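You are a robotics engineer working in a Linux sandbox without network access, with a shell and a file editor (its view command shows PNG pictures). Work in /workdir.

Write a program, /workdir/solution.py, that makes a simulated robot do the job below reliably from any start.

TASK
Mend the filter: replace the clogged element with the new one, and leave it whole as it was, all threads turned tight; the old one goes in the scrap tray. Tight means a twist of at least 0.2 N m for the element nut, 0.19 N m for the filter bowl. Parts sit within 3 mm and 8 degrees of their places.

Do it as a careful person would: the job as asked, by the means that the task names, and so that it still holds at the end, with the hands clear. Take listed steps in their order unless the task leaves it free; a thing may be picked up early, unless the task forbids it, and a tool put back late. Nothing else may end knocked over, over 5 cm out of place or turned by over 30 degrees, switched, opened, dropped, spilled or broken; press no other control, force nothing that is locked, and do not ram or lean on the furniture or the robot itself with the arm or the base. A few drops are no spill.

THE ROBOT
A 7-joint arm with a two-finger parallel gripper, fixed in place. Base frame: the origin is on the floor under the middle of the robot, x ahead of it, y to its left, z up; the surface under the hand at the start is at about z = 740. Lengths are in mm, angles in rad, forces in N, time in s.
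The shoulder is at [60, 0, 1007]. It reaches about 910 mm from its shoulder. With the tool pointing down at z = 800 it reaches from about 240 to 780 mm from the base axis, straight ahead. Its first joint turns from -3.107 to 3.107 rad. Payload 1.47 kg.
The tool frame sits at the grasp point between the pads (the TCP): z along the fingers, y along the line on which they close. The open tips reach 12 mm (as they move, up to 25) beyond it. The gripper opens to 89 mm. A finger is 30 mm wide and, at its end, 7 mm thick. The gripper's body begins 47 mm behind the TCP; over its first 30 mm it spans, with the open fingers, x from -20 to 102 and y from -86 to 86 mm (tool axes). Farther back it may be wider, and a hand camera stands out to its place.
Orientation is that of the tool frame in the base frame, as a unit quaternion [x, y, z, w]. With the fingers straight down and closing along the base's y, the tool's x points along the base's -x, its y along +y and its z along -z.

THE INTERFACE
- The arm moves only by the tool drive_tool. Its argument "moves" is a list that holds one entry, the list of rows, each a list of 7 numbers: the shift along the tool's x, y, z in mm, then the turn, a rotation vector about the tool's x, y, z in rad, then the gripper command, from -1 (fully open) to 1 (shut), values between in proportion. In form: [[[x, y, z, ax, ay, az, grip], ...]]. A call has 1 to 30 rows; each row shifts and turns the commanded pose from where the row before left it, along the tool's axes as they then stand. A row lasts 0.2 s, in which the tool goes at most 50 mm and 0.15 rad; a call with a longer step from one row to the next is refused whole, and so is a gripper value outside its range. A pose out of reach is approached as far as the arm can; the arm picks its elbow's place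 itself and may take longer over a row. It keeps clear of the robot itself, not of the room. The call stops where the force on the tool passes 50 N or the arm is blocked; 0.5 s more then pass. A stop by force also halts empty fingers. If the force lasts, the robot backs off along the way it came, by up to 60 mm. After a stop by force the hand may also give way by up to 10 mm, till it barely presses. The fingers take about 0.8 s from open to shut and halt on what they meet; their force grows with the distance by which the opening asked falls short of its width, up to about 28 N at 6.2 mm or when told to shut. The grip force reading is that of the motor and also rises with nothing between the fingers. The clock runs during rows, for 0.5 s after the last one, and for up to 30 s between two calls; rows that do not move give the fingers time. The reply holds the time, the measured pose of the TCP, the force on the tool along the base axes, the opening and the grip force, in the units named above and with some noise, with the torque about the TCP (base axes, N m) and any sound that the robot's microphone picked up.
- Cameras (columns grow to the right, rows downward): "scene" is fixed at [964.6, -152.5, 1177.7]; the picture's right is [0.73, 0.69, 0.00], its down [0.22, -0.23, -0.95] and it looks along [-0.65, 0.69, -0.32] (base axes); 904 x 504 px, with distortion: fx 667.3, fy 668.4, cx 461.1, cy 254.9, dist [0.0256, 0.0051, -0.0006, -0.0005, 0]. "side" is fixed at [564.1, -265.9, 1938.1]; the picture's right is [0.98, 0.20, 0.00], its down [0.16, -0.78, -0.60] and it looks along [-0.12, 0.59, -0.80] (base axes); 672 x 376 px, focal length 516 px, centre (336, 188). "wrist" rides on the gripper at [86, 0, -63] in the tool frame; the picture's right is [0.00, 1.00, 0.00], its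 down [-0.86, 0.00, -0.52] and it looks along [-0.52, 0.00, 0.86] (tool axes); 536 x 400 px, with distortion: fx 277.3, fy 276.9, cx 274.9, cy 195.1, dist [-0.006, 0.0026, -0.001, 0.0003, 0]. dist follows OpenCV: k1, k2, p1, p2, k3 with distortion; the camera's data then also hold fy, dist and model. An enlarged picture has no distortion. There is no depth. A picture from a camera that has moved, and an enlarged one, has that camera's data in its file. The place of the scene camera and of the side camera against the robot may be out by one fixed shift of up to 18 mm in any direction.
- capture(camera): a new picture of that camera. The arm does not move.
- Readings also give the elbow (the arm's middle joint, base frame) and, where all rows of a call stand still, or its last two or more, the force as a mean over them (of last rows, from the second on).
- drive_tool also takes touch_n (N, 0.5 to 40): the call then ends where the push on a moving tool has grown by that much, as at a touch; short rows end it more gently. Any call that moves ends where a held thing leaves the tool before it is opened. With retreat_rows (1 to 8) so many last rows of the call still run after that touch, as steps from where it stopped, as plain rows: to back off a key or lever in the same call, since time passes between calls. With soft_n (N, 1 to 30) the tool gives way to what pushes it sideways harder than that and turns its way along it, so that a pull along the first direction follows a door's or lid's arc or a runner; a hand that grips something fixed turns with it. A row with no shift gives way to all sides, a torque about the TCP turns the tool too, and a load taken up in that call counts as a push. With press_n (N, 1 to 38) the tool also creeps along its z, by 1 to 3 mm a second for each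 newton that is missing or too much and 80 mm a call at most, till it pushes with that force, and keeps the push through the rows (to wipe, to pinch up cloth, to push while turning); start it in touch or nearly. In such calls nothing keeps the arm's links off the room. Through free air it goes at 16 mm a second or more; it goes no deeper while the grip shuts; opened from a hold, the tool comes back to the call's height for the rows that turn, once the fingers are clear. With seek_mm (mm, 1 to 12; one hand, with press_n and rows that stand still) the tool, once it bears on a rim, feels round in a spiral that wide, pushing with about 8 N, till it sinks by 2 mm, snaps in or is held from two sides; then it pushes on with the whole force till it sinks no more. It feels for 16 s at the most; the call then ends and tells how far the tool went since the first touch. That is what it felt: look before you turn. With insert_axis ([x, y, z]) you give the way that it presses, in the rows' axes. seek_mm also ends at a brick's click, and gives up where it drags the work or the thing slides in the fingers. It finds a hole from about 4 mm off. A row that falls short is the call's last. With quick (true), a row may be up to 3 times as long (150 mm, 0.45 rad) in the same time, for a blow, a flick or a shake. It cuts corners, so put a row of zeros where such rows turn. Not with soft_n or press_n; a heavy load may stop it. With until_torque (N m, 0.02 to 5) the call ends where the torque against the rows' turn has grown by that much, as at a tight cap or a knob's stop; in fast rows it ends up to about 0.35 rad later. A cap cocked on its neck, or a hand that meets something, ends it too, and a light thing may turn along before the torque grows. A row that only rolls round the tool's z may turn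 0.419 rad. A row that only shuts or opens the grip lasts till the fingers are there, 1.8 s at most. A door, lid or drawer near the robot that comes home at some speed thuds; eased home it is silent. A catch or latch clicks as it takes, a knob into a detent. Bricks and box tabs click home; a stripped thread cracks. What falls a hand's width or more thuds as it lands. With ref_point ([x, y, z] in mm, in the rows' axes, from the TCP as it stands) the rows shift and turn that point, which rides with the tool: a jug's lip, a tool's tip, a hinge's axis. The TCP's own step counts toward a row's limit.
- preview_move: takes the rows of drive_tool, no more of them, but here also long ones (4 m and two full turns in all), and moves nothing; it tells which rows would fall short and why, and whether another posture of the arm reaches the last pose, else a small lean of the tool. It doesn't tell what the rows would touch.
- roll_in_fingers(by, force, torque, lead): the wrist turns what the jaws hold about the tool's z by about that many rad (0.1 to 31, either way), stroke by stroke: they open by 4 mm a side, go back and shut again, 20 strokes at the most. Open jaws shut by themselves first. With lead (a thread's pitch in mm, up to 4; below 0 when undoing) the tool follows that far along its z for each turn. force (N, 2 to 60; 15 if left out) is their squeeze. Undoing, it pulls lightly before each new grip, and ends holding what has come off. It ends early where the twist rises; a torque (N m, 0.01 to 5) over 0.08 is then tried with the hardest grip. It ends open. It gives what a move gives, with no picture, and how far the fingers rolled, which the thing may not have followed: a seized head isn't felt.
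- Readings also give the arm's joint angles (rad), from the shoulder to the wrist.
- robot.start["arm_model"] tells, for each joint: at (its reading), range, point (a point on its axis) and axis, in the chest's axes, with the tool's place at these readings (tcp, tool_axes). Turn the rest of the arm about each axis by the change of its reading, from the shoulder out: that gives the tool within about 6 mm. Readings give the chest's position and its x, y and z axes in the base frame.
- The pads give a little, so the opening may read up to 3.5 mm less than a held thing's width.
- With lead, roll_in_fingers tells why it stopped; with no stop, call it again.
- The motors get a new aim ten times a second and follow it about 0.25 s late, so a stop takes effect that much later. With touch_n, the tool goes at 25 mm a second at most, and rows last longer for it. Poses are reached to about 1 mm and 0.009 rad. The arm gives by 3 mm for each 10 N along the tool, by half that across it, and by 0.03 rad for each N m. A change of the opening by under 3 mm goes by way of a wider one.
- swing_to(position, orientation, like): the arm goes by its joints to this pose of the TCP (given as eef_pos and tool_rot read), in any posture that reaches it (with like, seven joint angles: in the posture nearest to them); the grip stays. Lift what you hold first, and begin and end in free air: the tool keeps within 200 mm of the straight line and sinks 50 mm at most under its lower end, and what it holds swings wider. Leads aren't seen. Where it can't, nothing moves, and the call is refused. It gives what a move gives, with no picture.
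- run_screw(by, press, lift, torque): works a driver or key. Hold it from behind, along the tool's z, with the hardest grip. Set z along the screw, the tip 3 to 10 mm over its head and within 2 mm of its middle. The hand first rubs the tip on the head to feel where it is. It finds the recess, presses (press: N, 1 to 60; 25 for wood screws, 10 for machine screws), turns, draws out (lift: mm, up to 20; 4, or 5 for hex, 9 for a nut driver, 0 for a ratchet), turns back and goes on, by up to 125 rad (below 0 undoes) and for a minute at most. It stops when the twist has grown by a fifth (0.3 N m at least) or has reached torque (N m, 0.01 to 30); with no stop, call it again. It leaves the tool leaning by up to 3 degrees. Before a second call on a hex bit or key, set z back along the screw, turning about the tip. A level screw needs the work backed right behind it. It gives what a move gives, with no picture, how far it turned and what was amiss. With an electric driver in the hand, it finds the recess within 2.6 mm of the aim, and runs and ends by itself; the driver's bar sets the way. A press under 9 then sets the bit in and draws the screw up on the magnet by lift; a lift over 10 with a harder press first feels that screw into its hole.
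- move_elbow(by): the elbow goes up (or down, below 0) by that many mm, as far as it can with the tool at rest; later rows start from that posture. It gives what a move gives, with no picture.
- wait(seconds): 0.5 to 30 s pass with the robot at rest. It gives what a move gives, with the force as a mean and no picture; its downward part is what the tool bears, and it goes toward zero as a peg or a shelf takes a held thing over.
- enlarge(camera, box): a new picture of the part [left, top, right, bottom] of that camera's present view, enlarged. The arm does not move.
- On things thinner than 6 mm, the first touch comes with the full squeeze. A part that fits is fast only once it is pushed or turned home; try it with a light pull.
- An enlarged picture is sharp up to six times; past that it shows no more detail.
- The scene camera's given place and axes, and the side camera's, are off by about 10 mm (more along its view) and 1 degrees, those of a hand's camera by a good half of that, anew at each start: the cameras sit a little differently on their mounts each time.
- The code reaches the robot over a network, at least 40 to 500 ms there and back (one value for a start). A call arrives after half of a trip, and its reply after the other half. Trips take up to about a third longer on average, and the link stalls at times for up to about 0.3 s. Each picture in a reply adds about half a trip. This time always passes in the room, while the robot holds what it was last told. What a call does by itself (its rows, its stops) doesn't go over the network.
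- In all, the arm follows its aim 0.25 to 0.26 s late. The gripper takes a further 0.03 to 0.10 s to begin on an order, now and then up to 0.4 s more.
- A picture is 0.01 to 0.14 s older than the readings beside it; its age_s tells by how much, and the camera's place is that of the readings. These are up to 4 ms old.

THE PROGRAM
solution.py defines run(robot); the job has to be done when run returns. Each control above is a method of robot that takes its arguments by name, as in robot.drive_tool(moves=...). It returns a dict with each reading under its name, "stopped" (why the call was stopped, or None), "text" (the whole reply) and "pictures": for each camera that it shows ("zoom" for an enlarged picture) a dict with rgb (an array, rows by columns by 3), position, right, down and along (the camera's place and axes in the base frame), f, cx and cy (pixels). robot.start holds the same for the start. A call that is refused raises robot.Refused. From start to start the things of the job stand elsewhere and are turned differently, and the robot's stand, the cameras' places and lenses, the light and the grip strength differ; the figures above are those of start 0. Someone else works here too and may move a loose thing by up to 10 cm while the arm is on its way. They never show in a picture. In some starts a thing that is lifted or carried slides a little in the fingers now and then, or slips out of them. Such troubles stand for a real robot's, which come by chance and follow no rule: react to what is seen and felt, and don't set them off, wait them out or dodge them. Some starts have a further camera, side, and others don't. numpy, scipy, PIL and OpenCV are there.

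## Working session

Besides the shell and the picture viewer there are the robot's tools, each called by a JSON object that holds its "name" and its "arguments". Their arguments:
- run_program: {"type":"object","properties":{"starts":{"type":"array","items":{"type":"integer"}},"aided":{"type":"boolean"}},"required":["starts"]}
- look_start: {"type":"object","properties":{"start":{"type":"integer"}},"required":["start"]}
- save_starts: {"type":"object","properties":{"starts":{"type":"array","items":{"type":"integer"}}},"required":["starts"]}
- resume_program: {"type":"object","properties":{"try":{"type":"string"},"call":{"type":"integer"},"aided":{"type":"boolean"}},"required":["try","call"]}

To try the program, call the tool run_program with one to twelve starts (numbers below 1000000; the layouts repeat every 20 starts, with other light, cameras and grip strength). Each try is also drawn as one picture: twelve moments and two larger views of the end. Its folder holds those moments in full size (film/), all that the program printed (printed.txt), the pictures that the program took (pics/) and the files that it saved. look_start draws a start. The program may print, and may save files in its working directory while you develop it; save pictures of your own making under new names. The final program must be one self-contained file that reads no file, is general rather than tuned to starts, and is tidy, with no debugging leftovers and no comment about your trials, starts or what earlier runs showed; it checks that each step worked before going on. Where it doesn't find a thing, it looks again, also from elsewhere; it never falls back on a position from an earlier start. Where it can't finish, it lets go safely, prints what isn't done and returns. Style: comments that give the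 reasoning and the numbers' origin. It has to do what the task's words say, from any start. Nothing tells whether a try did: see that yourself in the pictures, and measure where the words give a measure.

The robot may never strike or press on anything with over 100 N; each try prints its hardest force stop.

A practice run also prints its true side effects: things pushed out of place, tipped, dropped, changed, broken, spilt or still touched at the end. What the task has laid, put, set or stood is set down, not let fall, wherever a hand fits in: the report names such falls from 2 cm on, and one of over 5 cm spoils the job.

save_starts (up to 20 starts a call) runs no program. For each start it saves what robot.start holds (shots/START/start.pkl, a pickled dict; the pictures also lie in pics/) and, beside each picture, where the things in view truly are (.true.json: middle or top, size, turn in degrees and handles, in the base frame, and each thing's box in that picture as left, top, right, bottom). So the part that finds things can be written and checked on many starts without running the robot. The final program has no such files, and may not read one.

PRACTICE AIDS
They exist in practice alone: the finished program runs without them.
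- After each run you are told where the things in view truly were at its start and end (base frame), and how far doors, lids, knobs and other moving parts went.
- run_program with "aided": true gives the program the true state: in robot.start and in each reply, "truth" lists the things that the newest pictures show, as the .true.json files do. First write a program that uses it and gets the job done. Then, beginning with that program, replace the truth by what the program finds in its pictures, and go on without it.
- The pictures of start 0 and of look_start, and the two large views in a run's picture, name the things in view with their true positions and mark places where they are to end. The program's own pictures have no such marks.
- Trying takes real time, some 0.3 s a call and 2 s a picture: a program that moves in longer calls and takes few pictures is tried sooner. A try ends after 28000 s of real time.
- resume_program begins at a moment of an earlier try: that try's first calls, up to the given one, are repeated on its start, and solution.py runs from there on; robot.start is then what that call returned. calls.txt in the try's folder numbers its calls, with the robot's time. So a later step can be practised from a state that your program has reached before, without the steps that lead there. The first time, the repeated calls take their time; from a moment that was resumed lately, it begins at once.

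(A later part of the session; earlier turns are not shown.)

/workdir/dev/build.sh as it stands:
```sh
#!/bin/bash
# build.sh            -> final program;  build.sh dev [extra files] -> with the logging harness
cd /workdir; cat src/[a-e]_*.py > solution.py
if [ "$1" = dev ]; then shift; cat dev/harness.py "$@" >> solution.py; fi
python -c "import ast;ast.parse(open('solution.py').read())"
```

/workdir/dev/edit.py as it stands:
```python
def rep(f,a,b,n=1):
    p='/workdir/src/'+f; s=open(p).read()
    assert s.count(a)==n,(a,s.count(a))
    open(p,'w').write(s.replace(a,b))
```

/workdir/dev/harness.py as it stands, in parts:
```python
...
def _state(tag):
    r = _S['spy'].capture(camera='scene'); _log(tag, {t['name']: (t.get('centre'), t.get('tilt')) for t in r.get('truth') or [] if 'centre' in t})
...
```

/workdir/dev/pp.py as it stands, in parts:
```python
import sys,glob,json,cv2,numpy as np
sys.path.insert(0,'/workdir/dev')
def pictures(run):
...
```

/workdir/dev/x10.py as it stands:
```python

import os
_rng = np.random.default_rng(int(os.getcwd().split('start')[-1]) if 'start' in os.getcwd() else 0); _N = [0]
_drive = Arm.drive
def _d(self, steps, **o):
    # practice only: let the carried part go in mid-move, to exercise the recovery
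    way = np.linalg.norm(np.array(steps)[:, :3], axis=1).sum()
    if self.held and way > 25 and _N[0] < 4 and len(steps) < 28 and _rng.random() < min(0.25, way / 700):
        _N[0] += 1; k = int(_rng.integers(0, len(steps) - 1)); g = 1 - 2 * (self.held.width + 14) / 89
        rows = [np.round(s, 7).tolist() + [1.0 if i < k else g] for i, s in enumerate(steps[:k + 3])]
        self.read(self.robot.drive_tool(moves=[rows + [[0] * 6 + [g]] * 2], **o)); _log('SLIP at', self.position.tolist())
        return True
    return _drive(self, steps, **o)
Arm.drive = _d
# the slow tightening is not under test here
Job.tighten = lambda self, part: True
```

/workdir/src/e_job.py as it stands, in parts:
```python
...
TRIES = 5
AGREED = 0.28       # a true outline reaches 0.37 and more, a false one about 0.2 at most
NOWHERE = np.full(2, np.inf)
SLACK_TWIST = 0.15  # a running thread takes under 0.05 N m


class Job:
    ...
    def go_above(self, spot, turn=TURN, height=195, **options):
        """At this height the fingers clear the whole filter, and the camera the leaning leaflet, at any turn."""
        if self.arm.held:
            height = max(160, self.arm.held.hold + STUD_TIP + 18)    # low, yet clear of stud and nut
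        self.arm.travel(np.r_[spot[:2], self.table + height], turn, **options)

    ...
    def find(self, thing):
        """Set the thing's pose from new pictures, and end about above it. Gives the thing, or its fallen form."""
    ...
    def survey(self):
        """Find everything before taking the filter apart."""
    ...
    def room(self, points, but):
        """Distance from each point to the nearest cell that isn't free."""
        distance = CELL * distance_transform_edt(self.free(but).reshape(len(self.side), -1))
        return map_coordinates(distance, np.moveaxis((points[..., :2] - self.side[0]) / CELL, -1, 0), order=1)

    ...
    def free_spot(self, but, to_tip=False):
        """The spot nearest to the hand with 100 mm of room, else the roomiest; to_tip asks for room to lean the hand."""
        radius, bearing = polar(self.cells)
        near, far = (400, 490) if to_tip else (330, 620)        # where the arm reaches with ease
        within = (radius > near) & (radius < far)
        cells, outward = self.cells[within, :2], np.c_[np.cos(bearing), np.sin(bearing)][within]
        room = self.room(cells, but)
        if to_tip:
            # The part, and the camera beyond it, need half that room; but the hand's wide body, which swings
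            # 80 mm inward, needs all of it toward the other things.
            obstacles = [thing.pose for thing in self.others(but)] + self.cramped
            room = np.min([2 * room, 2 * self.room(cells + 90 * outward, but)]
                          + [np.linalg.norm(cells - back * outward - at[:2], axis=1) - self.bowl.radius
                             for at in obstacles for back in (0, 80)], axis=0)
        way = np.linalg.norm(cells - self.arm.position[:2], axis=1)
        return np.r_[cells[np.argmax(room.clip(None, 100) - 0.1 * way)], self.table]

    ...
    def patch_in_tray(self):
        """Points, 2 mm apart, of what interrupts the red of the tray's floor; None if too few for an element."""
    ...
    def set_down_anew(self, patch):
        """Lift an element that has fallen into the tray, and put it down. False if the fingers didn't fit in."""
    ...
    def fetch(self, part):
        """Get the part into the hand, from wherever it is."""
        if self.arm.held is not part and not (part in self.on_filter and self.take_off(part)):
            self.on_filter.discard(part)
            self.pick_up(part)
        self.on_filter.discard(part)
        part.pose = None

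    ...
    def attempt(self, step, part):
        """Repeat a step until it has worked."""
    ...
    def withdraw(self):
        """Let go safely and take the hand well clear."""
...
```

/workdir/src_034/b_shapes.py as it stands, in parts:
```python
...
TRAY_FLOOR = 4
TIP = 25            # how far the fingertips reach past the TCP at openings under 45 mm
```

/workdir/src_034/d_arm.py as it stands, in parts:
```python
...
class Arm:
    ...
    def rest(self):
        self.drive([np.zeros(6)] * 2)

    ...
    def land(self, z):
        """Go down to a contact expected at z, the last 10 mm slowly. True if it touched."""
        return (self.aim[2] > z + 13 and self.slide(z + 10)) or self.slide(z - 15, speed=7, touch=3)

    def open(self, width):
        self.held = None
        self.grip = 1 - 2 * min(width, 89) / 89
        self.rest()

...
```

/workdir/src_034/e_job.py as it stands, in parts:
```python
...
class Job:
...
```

```bash
cd /workdir; python - <<'E'
import sys; sys.path.insert(0,'dev')
from edit import rep
rep('e_job.py','else the roomiest; to_tip asks for room to lean the hand."""','else the roomiest; to_tip adds room to lean the hand."""')
rep('e_job.py','np.argmax(room.clip(None, 100) - 0.1 * way)','np.argmax(room.clip(0, 100) * (1 - way / 1500))')
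rep('e_job.py','''NOWHERE = np.full(2, np.inf)
SLACK_TWIST = 0.15  # a running thread takes under 0.05 N m
''','''SLACK_TWIST = 0.15  # a running thread takes under 0.05 N m
NOWHERE = np.full(2, np.inf)
''')
rep('e_job.py','reaches 0.37 and more','reaches 0.36 and more')
E
sed -i 's/1 - way \/ 1500/1 - way \/ 1000/' src/e_job.py; python - <<'E'
import sys; sys.path.insert(0,'/workdir/dev')
from edit import rep
rep('e_job.py','room.clip(0, 100) * (1 - way / 1000)','room.clip(0, 100) / (1 + way / 800)')
E
dev/build.sh dev dev/x10.py
```

```text
(no output)
```

{"name": "run_program", "arguments": {"starts": [309,310,312,313,314,315,316,317,318,319,322,330], "aided": true}}

```text
start 309: the program ran to its end; ended at 1439 s after 530 calls; force stops 0; side effects: gf old was dropped, not set down; picture: runs/036_start309/film.png
truly, at the start (base frame, mm): filter head middle [421.0, 322.0, 787.0], turned -1.0 degrees; new element middle [517.0, 206.0, 759.0], turned -79.0 degrees; element nut middle [421.0, 322.0, 829.0], turned -1.0 degrees; filter bowl middle [421.0, 322.0, 819.0], turned -1.0 degrees; clogged element middle [421.0, 322.0, 803.0], turned -1.0 degrees; scrap tray top [240.0, 648.0, 744.0], turned -45.0 degrees; scrap tray middle [240.0, 648.0, 755.0], turned -45.0 degrees
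truly, at the end (base frame, mm): filter head middle [421.0, 322.0, 787.0], turned -1.0 degrees; new element middle [422.0, 321.0, 803.0], turned 167.0 degrees; element nut middle [421.0, 322.0, 829.0], turned 75.0 degrees; filter bowl middle [421.0, 322.0, 819.0], turned -42.0 degrees; clogged element middle [239.0, 641.0, 763.0], turned 30.0 degrees; scrap tray top [240.0, 648.0, 744.0], turned -45.0 degrees; filter leaflet middle [688.0, 467.0, 873.0], turned -27.0 degrees; scrap tray middle [240.0, 648.0, 755.0], turned -45.0 degrees
the filter bowl slipped out of the fingers
the clogged element slipped out of the fingers
the filter is mended

start 310: the program ran to its end; ended at 1310 s after 554 calls; force stops 0; side effects: none; picture: runs/036_start310/film.png
truly, at the start (base frame, mm): filter head middle [490.0, 518.0, 787.0], turned 0.0 degrees; new element middle [643.0, 334.0, 759.0], turned -60.0 degrees; element nut middle [490.0, 518.0, 829.0], turned 0.0 degrees; filter bowl middle [490.0, 518.0, 819.0], turned 0.0 degrees; clogged element middle [490.0, 518.0, 803.0], turned 0.0 degrees; scrap tray top [346.0, 684.0, 744.0], turned -45.0 degrees
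truly, at the end (base frame, mm): filter head middle [490.0, 518.0, 787.0], turned 0.0 degrees; new element middle [489.0, 518.0, 803.0], turned 141.0 degrees; element nut middle [490.0, 518.0, 829.0], turned -63.0 degrees; filter bowl middle [490.0, 518.0, 819.0], turned -27.0 degrees; clogged element middle [347.0, 691.0, 763.0], turned -122.0 degrees; scrap tray top [346.0, 684.0, 744.0], turned -45.0 degrees; scrap tray middle [346.0, 684.0, 755.0], turned -45.0 degrees; filter leaflet middle [721.0, 705.0, 873.0], turned -52.0 degrees
the new element slipped out of the fingers
the filter bowl slipped out of the fingers
the filter bowl slipped out of the fingers
the filter is mended

start 312: the program ran to its end; ended at 1623 s after 687 calls; force stops 0; side effects: none; picture: runs/036_start312/film.png
truly, at the start (base frame, mm): filter head middle [421.0, 418.0, 787.0], turned -81.0 degrees; new element middle [561.0, 214.0, 759.0], turned 92.0 degrees; element nut middle [421.0, 418.0, 829.0], turned -81.0 degrees; filter bowl middle [421.0, 418.0, 819.0], turned -81.0 degrees; clogged element middle [421.0, 418.0, 803.0], turned -81.0 degrees; scrap tray top [275.0, 613.0, 744.0], turned -45.0 degrees; scrap tray middle [275.0, 613.0, 755.0], turned -45.0 degrees
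truly, at the end (base frame, mm): filter head middle [421.0, 418.0, 787.0], turned -81.0 degrees; new element middle [421.0, 418.0, 803.0], turned 152.0 degrees; element nut middle [421.0, 418.0, 829.0], turned 6.0 degrees; filter bowl middle [421.0, 418.0, 819.0], turned 148.0 degrees; clogged element middle [271.0, 613.0, 763.0], turned -59.0 degrees; scrap tray top [275.0, 613.0, 744.0], turned -45.0 degrees; scrap tray middle [275.0, 613.0, 755.0], turned -45.0 degrees; filter leaflet middle [767.0, 481.0, 873.0], turned -24.0 degrees
the element nut slipped out of the fingers
the element nut slipped out of the fingers
the element nut slipped out of the fingers
the element nut slipped out of the fingers
the filter is mended

start 313: the program ran to its end; ended at 1068 s after 470 calls; force stops 0; side effects: none; picture: runs/036_start313/film.png
truly, at the start (base frame, mm): filter head middle [425.0, 290.0, 787.0], turned -54.0 degrees; new element middle [511.0, 458.0, 759.0], turned 66.0 degrees; element nut middle [425.0, 290.0, 829.0], turned -54.0 degrees; filter bowl middle [425.0, 290.0, 819.0], turned -54.0 degrees; clogged element middle [425.0, 290.0, 803.0], turned -54.0 degrees; scrap tray top [275.0, 613.0, 744.0], turned -45.0 degrees
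truly, at the end (base frame, mm): filter head middle [426.0, 289.0, 787.0], turned -54.0 degrees; new element middle [425.0, 289.0, 803.0], turned -171.0 degrees; element nut middle [426.0, 289.0, 829.0], turned -126.0 degrees; filter bowl middle [426.0, 289.0, 819.0], turned 162.0 degrees; clogged element middle [288.0, 601.0, 763.0], turned -77.0 degrees; scrap tray top [275.0, 613.0, 744.0], turned -45.0 degrees; filter leaflet middle [698.0, 584.0, 873.0], turned -28.0 degrees; scrap tray middle [275.0, 613.0, 755.0], turned -45.0 degrees
the clogged element slipped out of the fingers
the filter is mended

start 314: the program ran to its end; ended at 1767 s after 669 calls; force stops 0; side effects: none; picture: runs/036_start314/film.png
truly, at the start (base frame, mm): filter head middle [414.0, 400.0, 787.0], turned -126.0 degrees; new element middle [564.0, 332.0, 759.0], turned 11.0 degrees; element nut middle [414.0, 400.0, 829.0], turned -126.0 degrees; filter bowl middle [414.0, 400.0, 819.0], turned -126.0 degrees; clogged element middle [414.0, 400.0, 803.0], turned -126.0 degrees; scrap tray top [275.0, 684.0, 744.0], turned -45.0 degrees
truly, at the end (base frame, mm): filter head middle [414.0, 399.0, 787.0], turned -126.0 degrees; new element middle [414.0, 399.0, 803.0], turned -139.0 degrees; element nut middle [414.0, 399.0, 829.0], turned -4.0 degrees; filter bowl middle [414.0, 399.0, 819.0], turned -15.0 degrees; clogged element middle [277.0, 688.0, 763.0], turned 130.0 degrees; scrap tray top [275.0, 684.0, 744.0], turned -45.0 degrees; filter leaflet middle [665.0, 523.0, 873.0], turned -44.0 degrees; scrap tray middle [275.0, 684.0, 755.0], turned -45.0 degrees
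the element nut slipped out of the fingers
the element nut slipped out of the fingers
the element nut slipped out of the fingers
the filter bowl slipped out of the fingers
the filter is mended

start 315: the program ran to its end; ended at 1076 s after 425 calls; force stops 0; side effects: none; picture: runs/036_start315/film.png
truly, at the start (base frame, mm): filter head middle [437.0, 40.0, 787.0], turned -94.0 degrees; new element middle [505.0, -136.0, 759.0], turned 39.0 degrees; element nut middle [437.0, 40.0, 829.0], turned -94.0 degrees; filter bowl middle [437.0, 40.0, 819.0], turned -94.0 degrees; clogged element middle [437.0, 40.0, 803.0], turned -94.0 degrees; scrap tray top [528.0, 389.0, 744.0], turned -90.0 degrees; scrap tray middle [528.0, 389.0, 755.0], turned -90.0 degrees
truly, at the end (base frame, mm): filter head middle [436.0, 41.0, 787.0], turned -94.0 degrees; new element middle [437.0, 41.0, 803.0], turned 120.0 degrees; element nut middle [436.0, 41.0, 829.0], turned -31.0 degrees; filter bowl middle [436.0, 41.0, 819.0], turned -55.0 degrees; clogged element middle [530.0, 390.0, 763.0], turned -129.0 degrees; scrap tray top [528.0, 389.0, 744.0], turned -90.0 degrees; filter leaflet middle [784.0, 117.0, 873.0], turned -77.0 degrees; scrap tray middle [528.0, 389.0, 755.0], turned -90.0 degrees
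the element nut slipped out of the fingers
the filter is mended

start 316: the program ran to its end; ended at 1150 s after 471 calls; force stops 0; side effects: none; picture: runs/036_start316/film.png
truly, at the start (base frame, mm): filter head middle [423.0, 575.0, 787.0], turned -17.0 degrees; new element middle [531.0, 413.0, 759.0], turned 114.0 degrees; element nut middle [423.0, 575.0, 829.0], turned -17.0 degrees; filter bowl middle [423.0, 575.0, 819.0], turned -17.0 degrees; clogged element middle [423.0, 575.0, 803.0], turned -17.0 degrees; scrap tray top [240.0, 719.0, 744.0], turned -45.0 degrees
truly, at the end (base frame, mm): filter head middle [423.0, 575.0, 787.0], turned -17.0 degrees; new element middle [422.0, 575.0, 803.0], turned -116.0 degrees; element nut middle [423.0, 575.0, 829.0], turned -164.0 degrees; filter bowl middle [423.0, 575.0, 819.0], turned 130.0 degrees; clogged element middle [244.0, 735.0, 763.0], turned -138.0 degrees; scrap tray top [240.0, 719.0, 744.0], turned -45.0 degrees; scrap tray middle [240.0, 719.0, 755.0], turned -45.0 degrees; filter leaflet middle [680.0, 730.0, 873.0], turned -49.0 degrees
the filter bowl slipped out of the fingers
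the filter bowl slipped out of the fingers
the filter is mended

start 317: the program ran to its end; ended at 1412 s after 646 calls; force stops 0; side effects: none; picture: runs/036_start317/film.png
truly, at the start (base frame, mm): filter head middle [581.0, 37.0, 787.0], turned -80.0 degrees; new element middle [561.0, -143.0, 759.0], turned 105.0 degrees; element nut middle [581.0, 37.0, 829.0], turned -80.0 degrees; filter bowl middle [581.0, 37.0, 819.0], turned -80.0 degrees; clogged element middle [581.0, 37.0, 803.0], turned -80.0 degrees; scrap tray top [578.0, 289.0, 744.0], turned -90.0 degrees
truly, at the end (base frame, mm): filter head middle [582.0, 37.0, 787.0], turned -80.0 degrees; new element middle [581.0, 36.0, 803.0], turned -53.0 degrees; element nut middle [582.0, 37.0, 829.0], turned 28.0 degrees; filter bowl middle [582.0, 37.0, 819.0], turned -171.0 degrees; clogged element middle [576.0, 290.0, 763.0], turned -55.0 degrees; scrap tray top [578.0, 289.0, 744.0], turned -90.0 degrees; filter leaflet middle [819.0, 93.0, 873.0], turned -75.0 degrees; scrap tray middle [578.0, 289.0, 755.0], turned -90.0 degrees
the filter bowl slipped out of the fingers
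the filter bowl slipped out of the fingers
the filter bowl slipped out of the fingers
the element nut slipped out of the fingers
the filter is mended

start 318: the program ran to its end; ended at 1299 s after 559 calls; force stops 0; side effects: none; picture: runs/036_start318/film.png
truly, at the start (base frame, mm): filter head middle [587.0, 137.0, 787.0], turned -18.0 degrees; new element middle [500.0, -86.0, 759.0], turned 119.0 degrees; element nut middle [587.0, 137.0, 829.0], turned -18.0 degrees; filter bowl middle [587.0, 137.0, 819.0], turned -18.0 degrees; clogged element middle [587.0, 137.0, 803.0], turned -18.0 degrees; scrap tray top [578.0, 339.0, 744.0], turned -90.0 degrees; scrap tray middle [578.0, 339.0, 755.0], turned -90.0 degrees
truly, at the end (base frame, mm): filter head middle [586.0, 137.0, 787.0], turned -17.0 degrees; new element middle [586.0, 137.0, 803.0], turned 24.0 degrees; element nut middle [586.0, 137.0, 829.0], turned 158.0 degrees; filter bowl middle [586.0, 137.0, 819.0], turned -13.0 degrees; clogged element middle [577.0, 343.0, 763.0], turned 2.0 degrees; scrap tray top [578.0, 339.0, 744.0], turned -90.0 degrees; scrap tray middle [578.0, 339.0, 755.0], turned -90.0 degrees; filter leaflet middle [863.0, 133.0, 873.0], turned -86.0 degrees
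the element nut slipped out of the fingers
the element nut slipped out of the fingers
the filter is mended

start 319: the program ran to its end; ended at 1427 s after 621 calls; force stops 0; side effects: none; picture: runs/036_start319/film.png
truly, at the start (base frame, mm): filter head middle [601.0, -72.0, 787.0], turned -54.0 degrees; new element middle [456.0, -96.0, 759.0], turned 41.0 degrees; element nut middle [601.0, -72.0, 829.0], turned -54.0 degrees; filter bowl middle [601.0, -72.0, 819.0], turned -54.0 degrees; clogged element middle [601.0, -72.0, 803.0], turned -54.0 degrees; scrap tray top [578.0, 239.0, 744.0], turned -90.0 degrees; scrap tray middle [578.0, 239.0, 755.0], turned -90.0 degrees
truly, at the end (base frame, mm): filter head middle [602.0, -71.0, 787.0], turned -54.0 degrees; new element middle [602.0, -71.0, 803.0], turned -67.0 degrees; element nut middle [602.0, -71.0, 829.0], turned 21.0 degrees; filter bowl middle [602.0, -71.0, 819.0], turned 102.0 degrees; clogged element middle [577.0, 240.0, 763.0], turned -100.0 degrees; scrap tray top [578.0, 239.0, 744.0], turned -90.0 degrees; filter leaflet middle [881.0, -49.0, 873.0], turned -75.0 degrees; scrap tray middle [578.0, 239.0, 755.0], turned -90.0 degrees
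the filter bowl slipped out of the fingers
the filter bowl slipped out of the fingers
the filter bowl slipped out of the fingers
the filter bowl slipped out of the fingers
the filter bowl slipped out of the fingers
the filter is mended

start 322: the program ran to its end; ended at 1244 s after 544 calls; force stops 0; side effects: none; picture: runs/036_start322/film.png
truly, at the start (base frame, mm): filter head middle [363.0, 590.0, 787.0], turned 3.0 degrees; new element middle [480.0, 498.0, 759.0], turned -20.0 degrees; element nut middle [363.0, 590.0, 829.0], turned 3.0 degrees; filter bowl middle [363.0, 590.0, 819.0], turned 3.0 degrees; clogged element middle [363.0, 590.0, 803.0], turned 3.0 degrees; scrap tray top [169.0, 719.0, 744.0], turned -45.0 degrees
truly, at the end (base frame, mm): filter head middle [363.0, 589.0, 787.0], turned 3.0 degrees; new element middle [363.0, 590.0, 803.0], turned -148.0 degrees; element nut middle [363.0, 589.0, 829.0], turned -26.0 degrees; filter bowl middle [363.0, 589.0, 819.0], turned 157.0 degrees; clogged element middle [180.0, 735.0, 763.0], turned -114.0 degrees; scrap tray top [169.0, 719.0, 744.0], turned -45.0 degrees; scrap tray middle [169.0, 719.0, 755.0], turned -45.0 degrees; filter leaflet middle [572.0, 810.0, 873.0], turned -47.0 degrees
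the clogged element slipped out of the fingers
the clogged element slipped out of the fingers
the filter bowl slipped out of the fingers
the filter is mended

start 330: the program ran to its end; ended at 1718 s after 755 calls; force stops 0; side effects: none; picture: runs/036_start330/film.png
truly, at the start (base frame, mm): filter head middle [490.0, 518.0, 787.0], turned 0.0 degrees; new element middle [643.0, 334.0, 759.0], turned -60.0 degrees; element nut middle [490.0, 518.0, 829.0], turned 0.0 degrees; filter bowl middle [490.0, 518.0, 819.0], turned 0.0 degrees; clogged element middle [490.0, 518.0, 803.0], turned 0.0 degrees; scrap tray top [346.0, 684.0, 744.0], turned -45.0 degrees
truly, at the end (base frame, mm): filter head middle [490.0, 519.0, 787.0], turned 0.0 degrees; new element middle [491.0, 519.0, 803.0], turned 6.0 degrees; element nut middle [490.0, 519.0, 829.0], turned -34.0 degrees; filter bowl middle [490.0, 519.0, 819.0], turned -43.0 degrees; clogged element middle [353.0, 692.0, 763.0], turned 48.0 degrees; scrap tray top [346.0, 684.0, 744.0], turned -45.0 degrees; scrap tray middle [346.0, 684.0, 755.0], turned -45.0 degrees; filter leaflet middle [721.0, 705.0, 873.0], turned -52.0 degrees
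the filter bowl slipped out of the fingers
the clogged element slipped out of the fingers
the clogged element slipped out of the fingers
the clogged element slipped out of the fingers
the clogged element slipped out of the fingers
the clogged element slipped out of the fingers
the filter bowl slipped out of the fingers
the filter bowl slipped out of the fingers
the filter is mended
```

```bash
cd /workdir; cp -r src src_036; for s in 309 313 322 330; do echo == $s; grep "SLIP at\|AFTER SLIP\|set_down_anew\|patch_in_tray\|attempt(\|drag_tow\|heard" runs/036_start$s/log.txt | sed "s/AFTER SLIP.*'clogged element'/AFTER old/" | awk '/attempt\(discard/{p=1} /attempt\(fit_on/{p=0} p' | cut -c1-150; done; awk '/set_down_anew\(/{p=1} p; /set_down_anew ->/{p=0}' runs/036_start309/log.txt | cut -c1-170; grep -l "set_down_anew" runs/025*/log.txt
```

```text
== 309
 911.5  attempt(discard, clogged element)
 955.2      SLIP at [233.7, 647.9, 898.9]
 957.0      AFTER old: ([237.0, 646.0, 763.0], 0), 'scrap tray': ([240.0, 648.0, 755.0], 0)}
 964.7    patch_in_tray() -> arr (181, array([234.82, 637.35, 758.8 ]))
 964.7    set_down_anew(arr)
 992.2    set_down_anew -> True 
1004.5    patch_in_tray() -> arr (185, array([237.19, 632.37, 758.8 ]))
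== 313
 489.6  attempt(discard, clogged element)
 535.3        SLIP at [271.0, 612.5, 833.3]
 536.7        AFTER old: ([271.0, 613.0, 763.0], 0), 'scrap tray': ([275.0, 613.0, 755.0], 0), 'filter leaflet': ([698.0, 584.0, 873.0], 0)}
 547.8    patch_in_tray() -> arr (190, array([268.6 , 602.17, 758.9 ]))
 547.8    set_down_anew(arr)
 572.2    set_down_anew -> True 
 586.1    patch_in_tray() -> arr (171, array([287.26, 590.57, 758.9 ]))
== 322
 542.7  attempt(discard, clogged element)
 580.3      !! drive_tool None ['heard: thud']
 580.3      SLIP at [207.4, 704.5, 900.9]
 581.8      AFTER old: ([366.0, 700.0, 755.0], 90), 'scrap tray': ([169.0, 719.0, 755.0], 0), 'filter leaflet': ([572.0, 810.0, 873.0], 0)}
 591.6    patch_in_tray() -> None None
 742.5        SLIP at [169.0, 720.1, 833.3]
 743.9        AFTER old: ([179.0, 737.0, 763.0], 180), 'scrap tray': ([169.0, 719.0, 755.0], 0), 'filter leaflet': ([572.0, 810.0, 873.0], 0)}
 754.1    patch_in_tray() -> arr (172, array([178.4 , 731.15, 759.  ]))
 754.1    set_down_anew(arr)
 777.8    set_down_anew -> True 
 791.8    patch_in_tray() -> arr (167, array([180.24, 730.01, 759.  ]))
== 330
 570.9  attempt(discard, clogged element)
 608.7      !! drive_tool None ['heard: thud']
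 608.7      SLIP at [439.1, 591.2, 900.6]
 610.2      AFTER old: ([463.0, 591.0, 761.0], 114), 'scrap tray': ([346.0, 684.0, 755.0], 0), 'filter leaflet': ([721.0, 705.0, 873.0], 0)}
 621.8    patch_in_tray() -> None None
 674.4          SLIP at [473.3, 666.6, 899.0]
 675.5          AFTER old: ([470.0, 676.0, 755.0], 90), 'scrap tray': ([346.0, 684.0, 755.0], 0), 'filter leaflet': ([721.0, 705.0, 873.0], 0)}
 688.9    patch_in_tray() -> None None
 732.8          SLIP at [469.3, 676.5, 840.5]
 734.5          AFTER old: ([472.0, 683.0, 755.0], 90), 'scrap tray': ([346.0, 684.0, 755.0], 0), 'filter leaflet': ([721.0, 705.0, 873.0], 0)}
 748.0    patch_in_tray() -> None None
 794.6          SLIP at [477.4, 680.9, 899.9]
 796.1          AFTER old: ([470.0, 684.0, 755.0], 90), 'scrap tray': ([346.0, 684.0, 755.0], 0), 'filter leaflet': ([721.0, 705.0, 873.0], 0)}
 810.1    patch_in_tray() -> None None
 862.5            SLIP at [310.2, 374.6, 837.9]
 863.6            AFTER old: ([303.0, 374.0, 755.0], 90), 'scrap tray': ([346.0, 684.0, 755.0], 0)}
 883.9    patch_in_tray() -> None None
1052.0    patch_in_tray() -> arr (172, array([350.29, 687.74, 758.7 ]))
 964.7    set_down_anew(arr)
 977.8      slide(776.80) -> False p [235.7 638.2 778.6] aimz 776.8 M 0.01 turn -0.60 tilt [0. 0.] op 41.8 F [0.0, -0.1, 1.2]
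 979.4      shut(36) -> True p [235.7 638.3 778.9] aimz 776.8 M -0.01 turn -0.60 tilt [0. 0.] op 29.8 F [0.05, 0.09, 0.0]
 983.0      slide(836.80) -> False p [236.5 638.5 838.7] aimz 836.8 M -0.01 turn -0.60 tilt [0. 0.] op 29.8 F [-0.7, -0.2, -0.1]
 986.3      slide(786.80) -> False p [236.3 638.2 788.9] aimz 786.8 M 0.0 turn -0.60 tilt [0. 0.] op 29.8 F [-1.2, -0.1, -0.2]
 990.7      slide(761.80) -> True p [234.8 637.5 778.8] aimz 778.8 M 0.0 turn -0.60 tilt [0. 0.] op 29.8 F [0.06, 0.47, 0.02]
 992.2    set_down_anew -> True 
```

```bash
cd /workdir; cat > dev/x11.py <<'E'

import os
def _experiment(robot):
    job = Job(robot); arm = job.arm; k = int(os.getcwd().split('start')[-1]) % 4
    job.survey(); job.attempt(job.remove, job.bowl); job.attempt(job.remove, job.nut)
    job.fetch(job.old); job.find(job.tray); job.go_above(job.tray.pose); arm.open(45); arm.rest()
    _state('DROPPED'); print('variant', k)
    patch = job.patch_in_tray()
    slide = arm.slide; z = job.table + TRAY_FLOOR + TIP + 8
    def s(to, *a, **o):
        if abs(to - z - 60) < 1e-6:
            if k == 2: return slide(z + 140)
            if k == 3:
                here, turn = arm.position.copy(), arm.aim[3]; slide(z + 140)
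                job.go_above(job.free_spot(job.old), turn); arm.land(z - 4); job.go_above(here, turn); return False
        return slide(to, *a, **o)
    arm.slide = s
    if k and patch is not None: print(job.set_down_anew(patch))
    job.withdraw()
E
dev/build.sh dev dev/x11.py
```

```text
(no output)
```

{"name": "run_program", "arguments": {"starts": [400,401,402,403,405,406,407], "aided": true}}

```text
start 400: the program ran to its end; ended at 574 s after 257 calls; force stops 0; side effects: gf old was dropped, not set down; picture: runs/037_start400/film.png
truly, at the start (base frame, mm): filter head middle [307.0, 389.0, 787.0], turned -11.0 degrees; new element middle [578.0, 382.0, 759.0], turned 43.0 degrees; element nut middle [307.0, 389.0, 829.0], turned -11.0 degrees; filter bowl middle [307.0, 389.0, 819.0], turned -11.0 degrees; clogged element middle [307.0, 389.0, 803.0], turned -11.0 degrees; scrap tray top [240.0, 648.0, 744.0], turned -45.0 degrees; scrap tray middle [240.0, 648.0, 755.0], turned -45.0 degrees
truly, at the end (base frame, mm): filter head middle [307.0, 389.0, 787.0], turned -11.0 degrees; new element middle [578.0, 382.0, 759.0], turned 43.0 degrees; element nut middle [325.0, 230.0, 747.0], turned -120.0 degrees; filter bowl middle [375.0, 530.0, 785.0], turned 71.0 degrees; clogged element middle [236.0, 648.0, 763.0], turned 10.0 degrees; scrap tray top [240.0, 648.0, 744.0], turned -45.0 degrees; scrap tray middle [240.0, 648.0, 755.0], turned -45.0 degrees
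variant 0

start 401: the program ran to its end; ended at 558 s after 254 calls; force stops 0; side effects: gf old was dropped, not set down; picture: runs/037_start401/film.png
truly, at the start (base frame, mm): filter head middle [396.0, 366.0, 787.0], turned -92.0 degrees; new element middle [634.0, 355.0, 759.0], turned 16.0 degrees; element nut middle [396.0, 366.0, 829.0], turned -92.0 degrees; filter bowl middle [396.0, 366.0, 819.0], turned -92.0 degrees; clogged element middle [396.0, 366.0, 803.0], turned -92.0 degrees; scrap tray top [240.0, 648.0, 744.0], turned -45.0 degrees
truly, at the end (base frame, mm): filter head middle [397.0, 366.0, 787.0], turned -92.0 degrees; new element middle [634.0, 355.0, 759.0], turned 16.0 degrees; element nut middle [545.0, 275.0, 747.0], turned 173.0 degrees; filter bowl middle [243.0, 366.0, 785.0], turned 90.0 degrees; clogged element middle [240.0, 649.0, 763.0], turned -72.0 degrees; scrap tray top [240.0, 648.0, 744.0], turned -45.0 degrees; scrap tray middle [240.0, 648.0, 755.0], turned -45.0 degrees; filter leaflet middle [593.0, 717.0, 873.0], turned -60.0 degrees
variant 1
False

start 402: the program ran to its end; ended at 522 s after 213 calls; force stops 0; side effects: gf old was dropped, not set down; picture: runs/037_start402/film.png
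truly, at the start (base frame, mm): filter head middle [363.0, 590.0, 787.0], turned 3.0 degrees; new element middle [480.0, 498.0, 759.0], turned -20.0 degrees; element nut middle [363.0, 590.0, 829.0], turned 3.0 degrees; filter bowl middle [363.0, 590.0, 819.0], turned 3.0 degrees; clogged element middle [363.0, 590.0, 803.0], turned 3.0 degrees; scrap tray top [169.0, 719.0, 744.0], turned -45.0 degrees
truly, at the end (base frame, mm): filter head middle [363.0, 590.0, 787.0], turned 3.0 degrees; new element middle [480.0, 498.0, 759.0], turned -20.0 degrees; element nut middle [241.0, 445.0, 747.0], turned -38.0 degrees; filter bowl middle [365.0, 440.0, 785.0], turned 129.0 degrees; clogged element middle [181.0, 738.0, 763.0], turned 2.0 degrees; scrap tray top [169.0, 719.0, 744.0], turned -45.0 degrees; scrap tray middle [169.0, 719.0, 755.0], turned -45.0 degrees; filter leaflet middle [572.0, 810.0, 873.0], turned -47.0 degrees
variant 2
True

start 403: the program ran to its end; ended at 553 s after 225 calls; force stops 0; side effects: gf old was dropped, not set down; picture: runs/037_start403/film.png
truly, at the start (base frame, mm): filter head middle [466.0, 45.0, 787.0], turned -71.0 degrees; new element middle [519.0, -120.0, 759.0], turned -152.0 degrees; element nut middle [466.0, 45.0, 829.0], turned -71.0 degrees; filter bowl middle [466.0, 45.0, 819.0], turned -71.0 degrees; clogged element middle [466.0, 45.0, 803.0], turned -71.0 degrees; scrap tray top [578.0, 239.0, 744.0], turned -90.0 degrees; scrap tray middle [578.0, 239.0, 755.0], turned -90.0 degrees
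truly, at the end (base frame, mm): filter head middle [466.0, 45.0, 787.0], turned -71.0 degrees; new element middle [519.0, -120.0, 759.0], turned -152.0 degrees; element nut middle [371.0, -121.0, 747.0], turned -79.0 degrees; filter bowl middle [405.0, 220.0, 785.0], turned 136.0 degrees; clogged element middle [576.0, 233.0, 763.0], turned -55.0 degrees; scrap tray top [578.0, 239.0, 744.0], turned -90.0 degrees; scrap tray middle [578.0, 239.0, 755.0], turned -90.0 degrees
variant 3
True

start 405: the program ran to its end; ended at 752 s after 283 calls; force stops 0; side effects: gf old was dropped, not set down; picture: runs/037_start405/film.png
truly, at the start (base frame, mm): filter head middle [366.0, 501.0, 787.0], turned -34.0 degrees; new element middle [463.0, 359.0, 759.0], turned -176.0 degrees; element nut middle [366.0, 501.0, 829.0], turned -34.0 degrees; filter bowl middle [366.0, 501.0, 819.0], turned -34.0 degrees; clogged element middle [366.0, 501.0, 803.0], turned -34.0 degrees; scrap tray top [275.0, 684.0, 744.0], turned -45.0 degrees
truly, at the end (base frame, mm): filter head middle [366.0, 501.0, 787.0], turned -34.0 degrees; new element middle [463.0, 359.0, 759.0], turned -176.0 degrees; element nut middle [181.0, 556.0, 747.0], turned -84.0 degrees; filter bowl middle [276.0, 379.0, 785.0], turned -108.0 degrees; clogged element middle [256.0, 670.0, 758.0], turned -39.0 degrees; scrap tray top [275.0, 684.0, 744.0], turned -45.0 degrees; scrap tray middle [275.0, 684.0, 755.0], turned -45.0 degrees; filter leaflet middle [617.0, 694.0, 873.0], turned -41.0 degrees
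variant 1
True

start 406: the program crashed; ended at 566 s after 235 calls; force stops 0; side effects: gf head is still touched; picture: runs/037_start406/film.png
truly, at the start (base frame, mm): filter head middle [567.0, -2.0, 787.0], turned -90.0 degrees; new element middle [375.0, 191.0, 759.0], turned 46.0 degrees; element nut middle [567.0, -2.0, 829.0], turned -90.0 degrees; filter bowl middle [567.0, -2.0, 819.0], turned -90.0 degrees; clogged element middle [567.0, -2.0, 803.0], turned -90.0 degrees; scrap tray top [528.0, 339.0, 744.0], turned -90.0 degrees; scrap tray middle [528.0, 339.0, 755.0], turned -90.0 degrees
truly, at the end (base frame, mm): filter head middle [566.0, -2.0, 787.0], turned -90.0 degrees; new element middle [375.0, 191.0, 759.0], turned 46.0 degrees; element nut middle [560.0, -184.0, 747.0], turned 175.0 degrees; filter bowl middle [416.0, -2.0, 785.0], turned 16.0 degrees; clogged element middle [567.0, -3.0, 803.0], turned -87.0 degrees; scrap tray top [528.0, 339.0, 744.0], turned -90.0 degrees; filter leaflet middle [769.0, -17.0, 873.0], turned -96.0 degrees; scrap tray middle [528.0, 339.0, 755.0], turned -90.0 degrees
Traceback (most recent call last):
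  File "solution.py", line 1259, in run
    try: (_experiment if '_experiment' in globals() else _run)(_Spy(robot))
         ~~~~~~~~~~~~~~~~~~~~~~~~~~~~~~~~~~~~~~~~~~~~~~~~~~~~~^^^^^^^^^^^^^
  File "solution.py", line 1282, in _experiment
    job.fetch(job.old); job.find(job.tray); job.go_above(job.tray.pose); arm.open(45); arm.rest()
    ~~~~~~~~~^^^^^^^^^
  File "solution.py", line 1041, in fetch
    if self.arm.held is not part and not (part in self.on_filter and self.take_off(part)):
                                                                     ~~~~~~~~~~~~~^^^^^^
  File "solution.py", line 1208, in g
    try: r = f(self, *a, **k)
             ~^^^^^^^^^^^^^^^
  File "solution.py", line 1032, in take_off
    if self.draw_off(part):
       ~~~~~~~~~~~~~^^^^^^
  File "solution.py", line 1208, in g
    try: r = f(self, *a, **k)
             ~^^^^^^^^^^^^^^^
  File "solution.py", line 1017, in draw_off
    if not self.arm.slide(self.table + STUD_TIP + 10 + part.hold, touch=5):
           ~~~~~~~~~~~~~~^^^^^^^^^^^^^^^^^^^^^^^^^^^^^^^^^^^^^^^^^^^^^^^^^
  File "solution.py", line 1208, in g
    try: r = f(self, *a, **k)
             ~^^^^^^^^^^^^^^^
  File "solution.py", line 368, in slide
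    return self.go(np.r_[self.aim[:2], z, self.aim[3:]], speed, touch_n=touch)
           ~~~~~~~^^^^^^^^^^^^^^^^^^^^^^^^^^^^^^^^^^^^^^^^^^^^^^^^^^^^^^^^^^^^
  File "solution.py", line 359, in go
    self.check_hold()
    ~~~~~~~~~~~~~~~^^
  File "solution.py", line 1267, in _check_hold
    try: _check(self)
         ~~~~~~^^^^^^
  File "solution.py", line 338, in check_hold
    raise Slipped
<run_path>.Slipped

start 407: the program crashed; ended at 594 s after 269 calls; force stops 0; side effects: none; picture: runs/037_start407/film.png
truly, at the start (base frame, mm): filter head middle [330.0, 429.0, 787.0], turned -36.0 degrees; new element middle [533.0, 486.0, 759.0], turned 97.0 degrees; element nut middle [330.0, 429.0, 829.0], turned -36.0 degrees; filter bowl middle [330.0, 429.0, 819.0], turned -36.0 degrees; clogged element middle [330.0, 429.0, 803.0], turned -36.0 degrees; scrap tray top [275.0, 684.0, 744.0], turned -45.0 degrees
truly, at the end (base frame, mm): filter head middle [330.0, 429.0, 787.0], turned -36.0 degrees; new element middle [533.0, 486.0, 759.0], turned 97.0 degrees; element nut middle [184.0, 550.0, 747.0], turned 26.0 degrees; filter bowl middle [474.0, 310.0, 785.0], turned -31.0 degrees; clogged element middle [102.0, 604.0, 755.0], turned -52.0 degrees; scrap tray top [275.0, 684.0, 744.0], turned -45.0 degrees; scrap tray middle [275.0, 684.0, 755.0], turned -45.0 degrees; filter leaflet middle [645.0, 688.0, 873.0], turned -59.0 degrees
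variant 3
Traceback (most recent call last):
  File "solution.py", line 1259, in run
    try: (_experiment if '_experiment' in globals() else _run)(_Spy(robot))
         ~~~~~~~~~~~~~~~~~~~~~~~~~~~~~~~~~~~~~~~~~~~~~~~~~~~~~^^^^^^^^^^^^^
  File "solution.py", line 1294, in _experiment
    if k and patch is not None: print(job.set_down_anew(patch))
                                      ~~~~~~~~~~~~~~~~~^^^^^^^
  File "solution.py", line 1208, in g
    try: r = f(self, *a, **k)
             ~^^^^^^^^^^^^^^^
  File "solution.py", line 933, in set_down_anew
    self.arm.slide(z + 60)      # clear of the tray
    ~~~~~~~~~~~~~~^^^^^^^^
  File "solution.py", line 1291, in s
    job.go_above(job.free_spot(job.old), turn); arm.land(z - 4); job.go_above(here, turn); return False
                                                                 ~~~~~~~~~~~~^^^^^^^^^^^^
  File "solution.py", line 481, in go_above
    self.arm.travel(np.r_[spot[:2], self.table + height], turn, **options)
    ~~~~~~~~~~~~~~~^^^^^^^^^^^^^^^^^^^^^^^^^^^^^^^^^^^^^^^^^^^^^^^^^^^^^^^
  File "solution.py", line 382, in travel
    if self.move(position, turn, speed=100 if self.held else 200, **options):
       ~~~~~~~~~^^^^^^^^^^^^^^^^^^^^^^^^^^^^^^^^^^^^^^^^^^^^^^^^^^^^^^^^^^^^
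  File "solution.py", line 364, in move
    return self.go(np.r_[polar(position), position[2], turn, lean or lean_to_reach(position)], **options)
           ~~~~~~~^^^^^^^^^^^^^^^^^^^^^^^^^^^^^^^^^^^^^^^^^^^^^^^^^^^^^^^^^^^^^^^^^^^^^^^^^^^^^^^^^^^^^^^
  File "solution.py", line 359, in go
    self.check_hold()
    ~~~~~~~~~~~~~~~^^
  File "solution.py", line 1267, in _check_hold
    try: _check(self)
         ~~~~~~^^^^^^
  File "solution.py", line 338, in check_hold
    raise Slipped
<run_path>.Slipped
```

```bash
cd /workdir && cat dev/build.sh && dev/build.sh && wc -l solution.py && awk 'length>120{print FILENAME": "FNR}' solution.py; diff -r src src_036 && echo same; python -m pyflakes solution.py 2>&1 | head
```

```text
#!/bin/bash
# build.sh            -> final program;  build.sh dev [extra files] -> with the logging harness
cd /workdir; cat src/[a-e]_*.py > solution.py
if [ "$1" = dev ]; then shift; cat dev/harness.py "$@" >> solution.py; fi
python -c "import ast;ast.parse(open('solution.py').read())"
1185 solution.py
same
python3.13: No module named pyflakes
```

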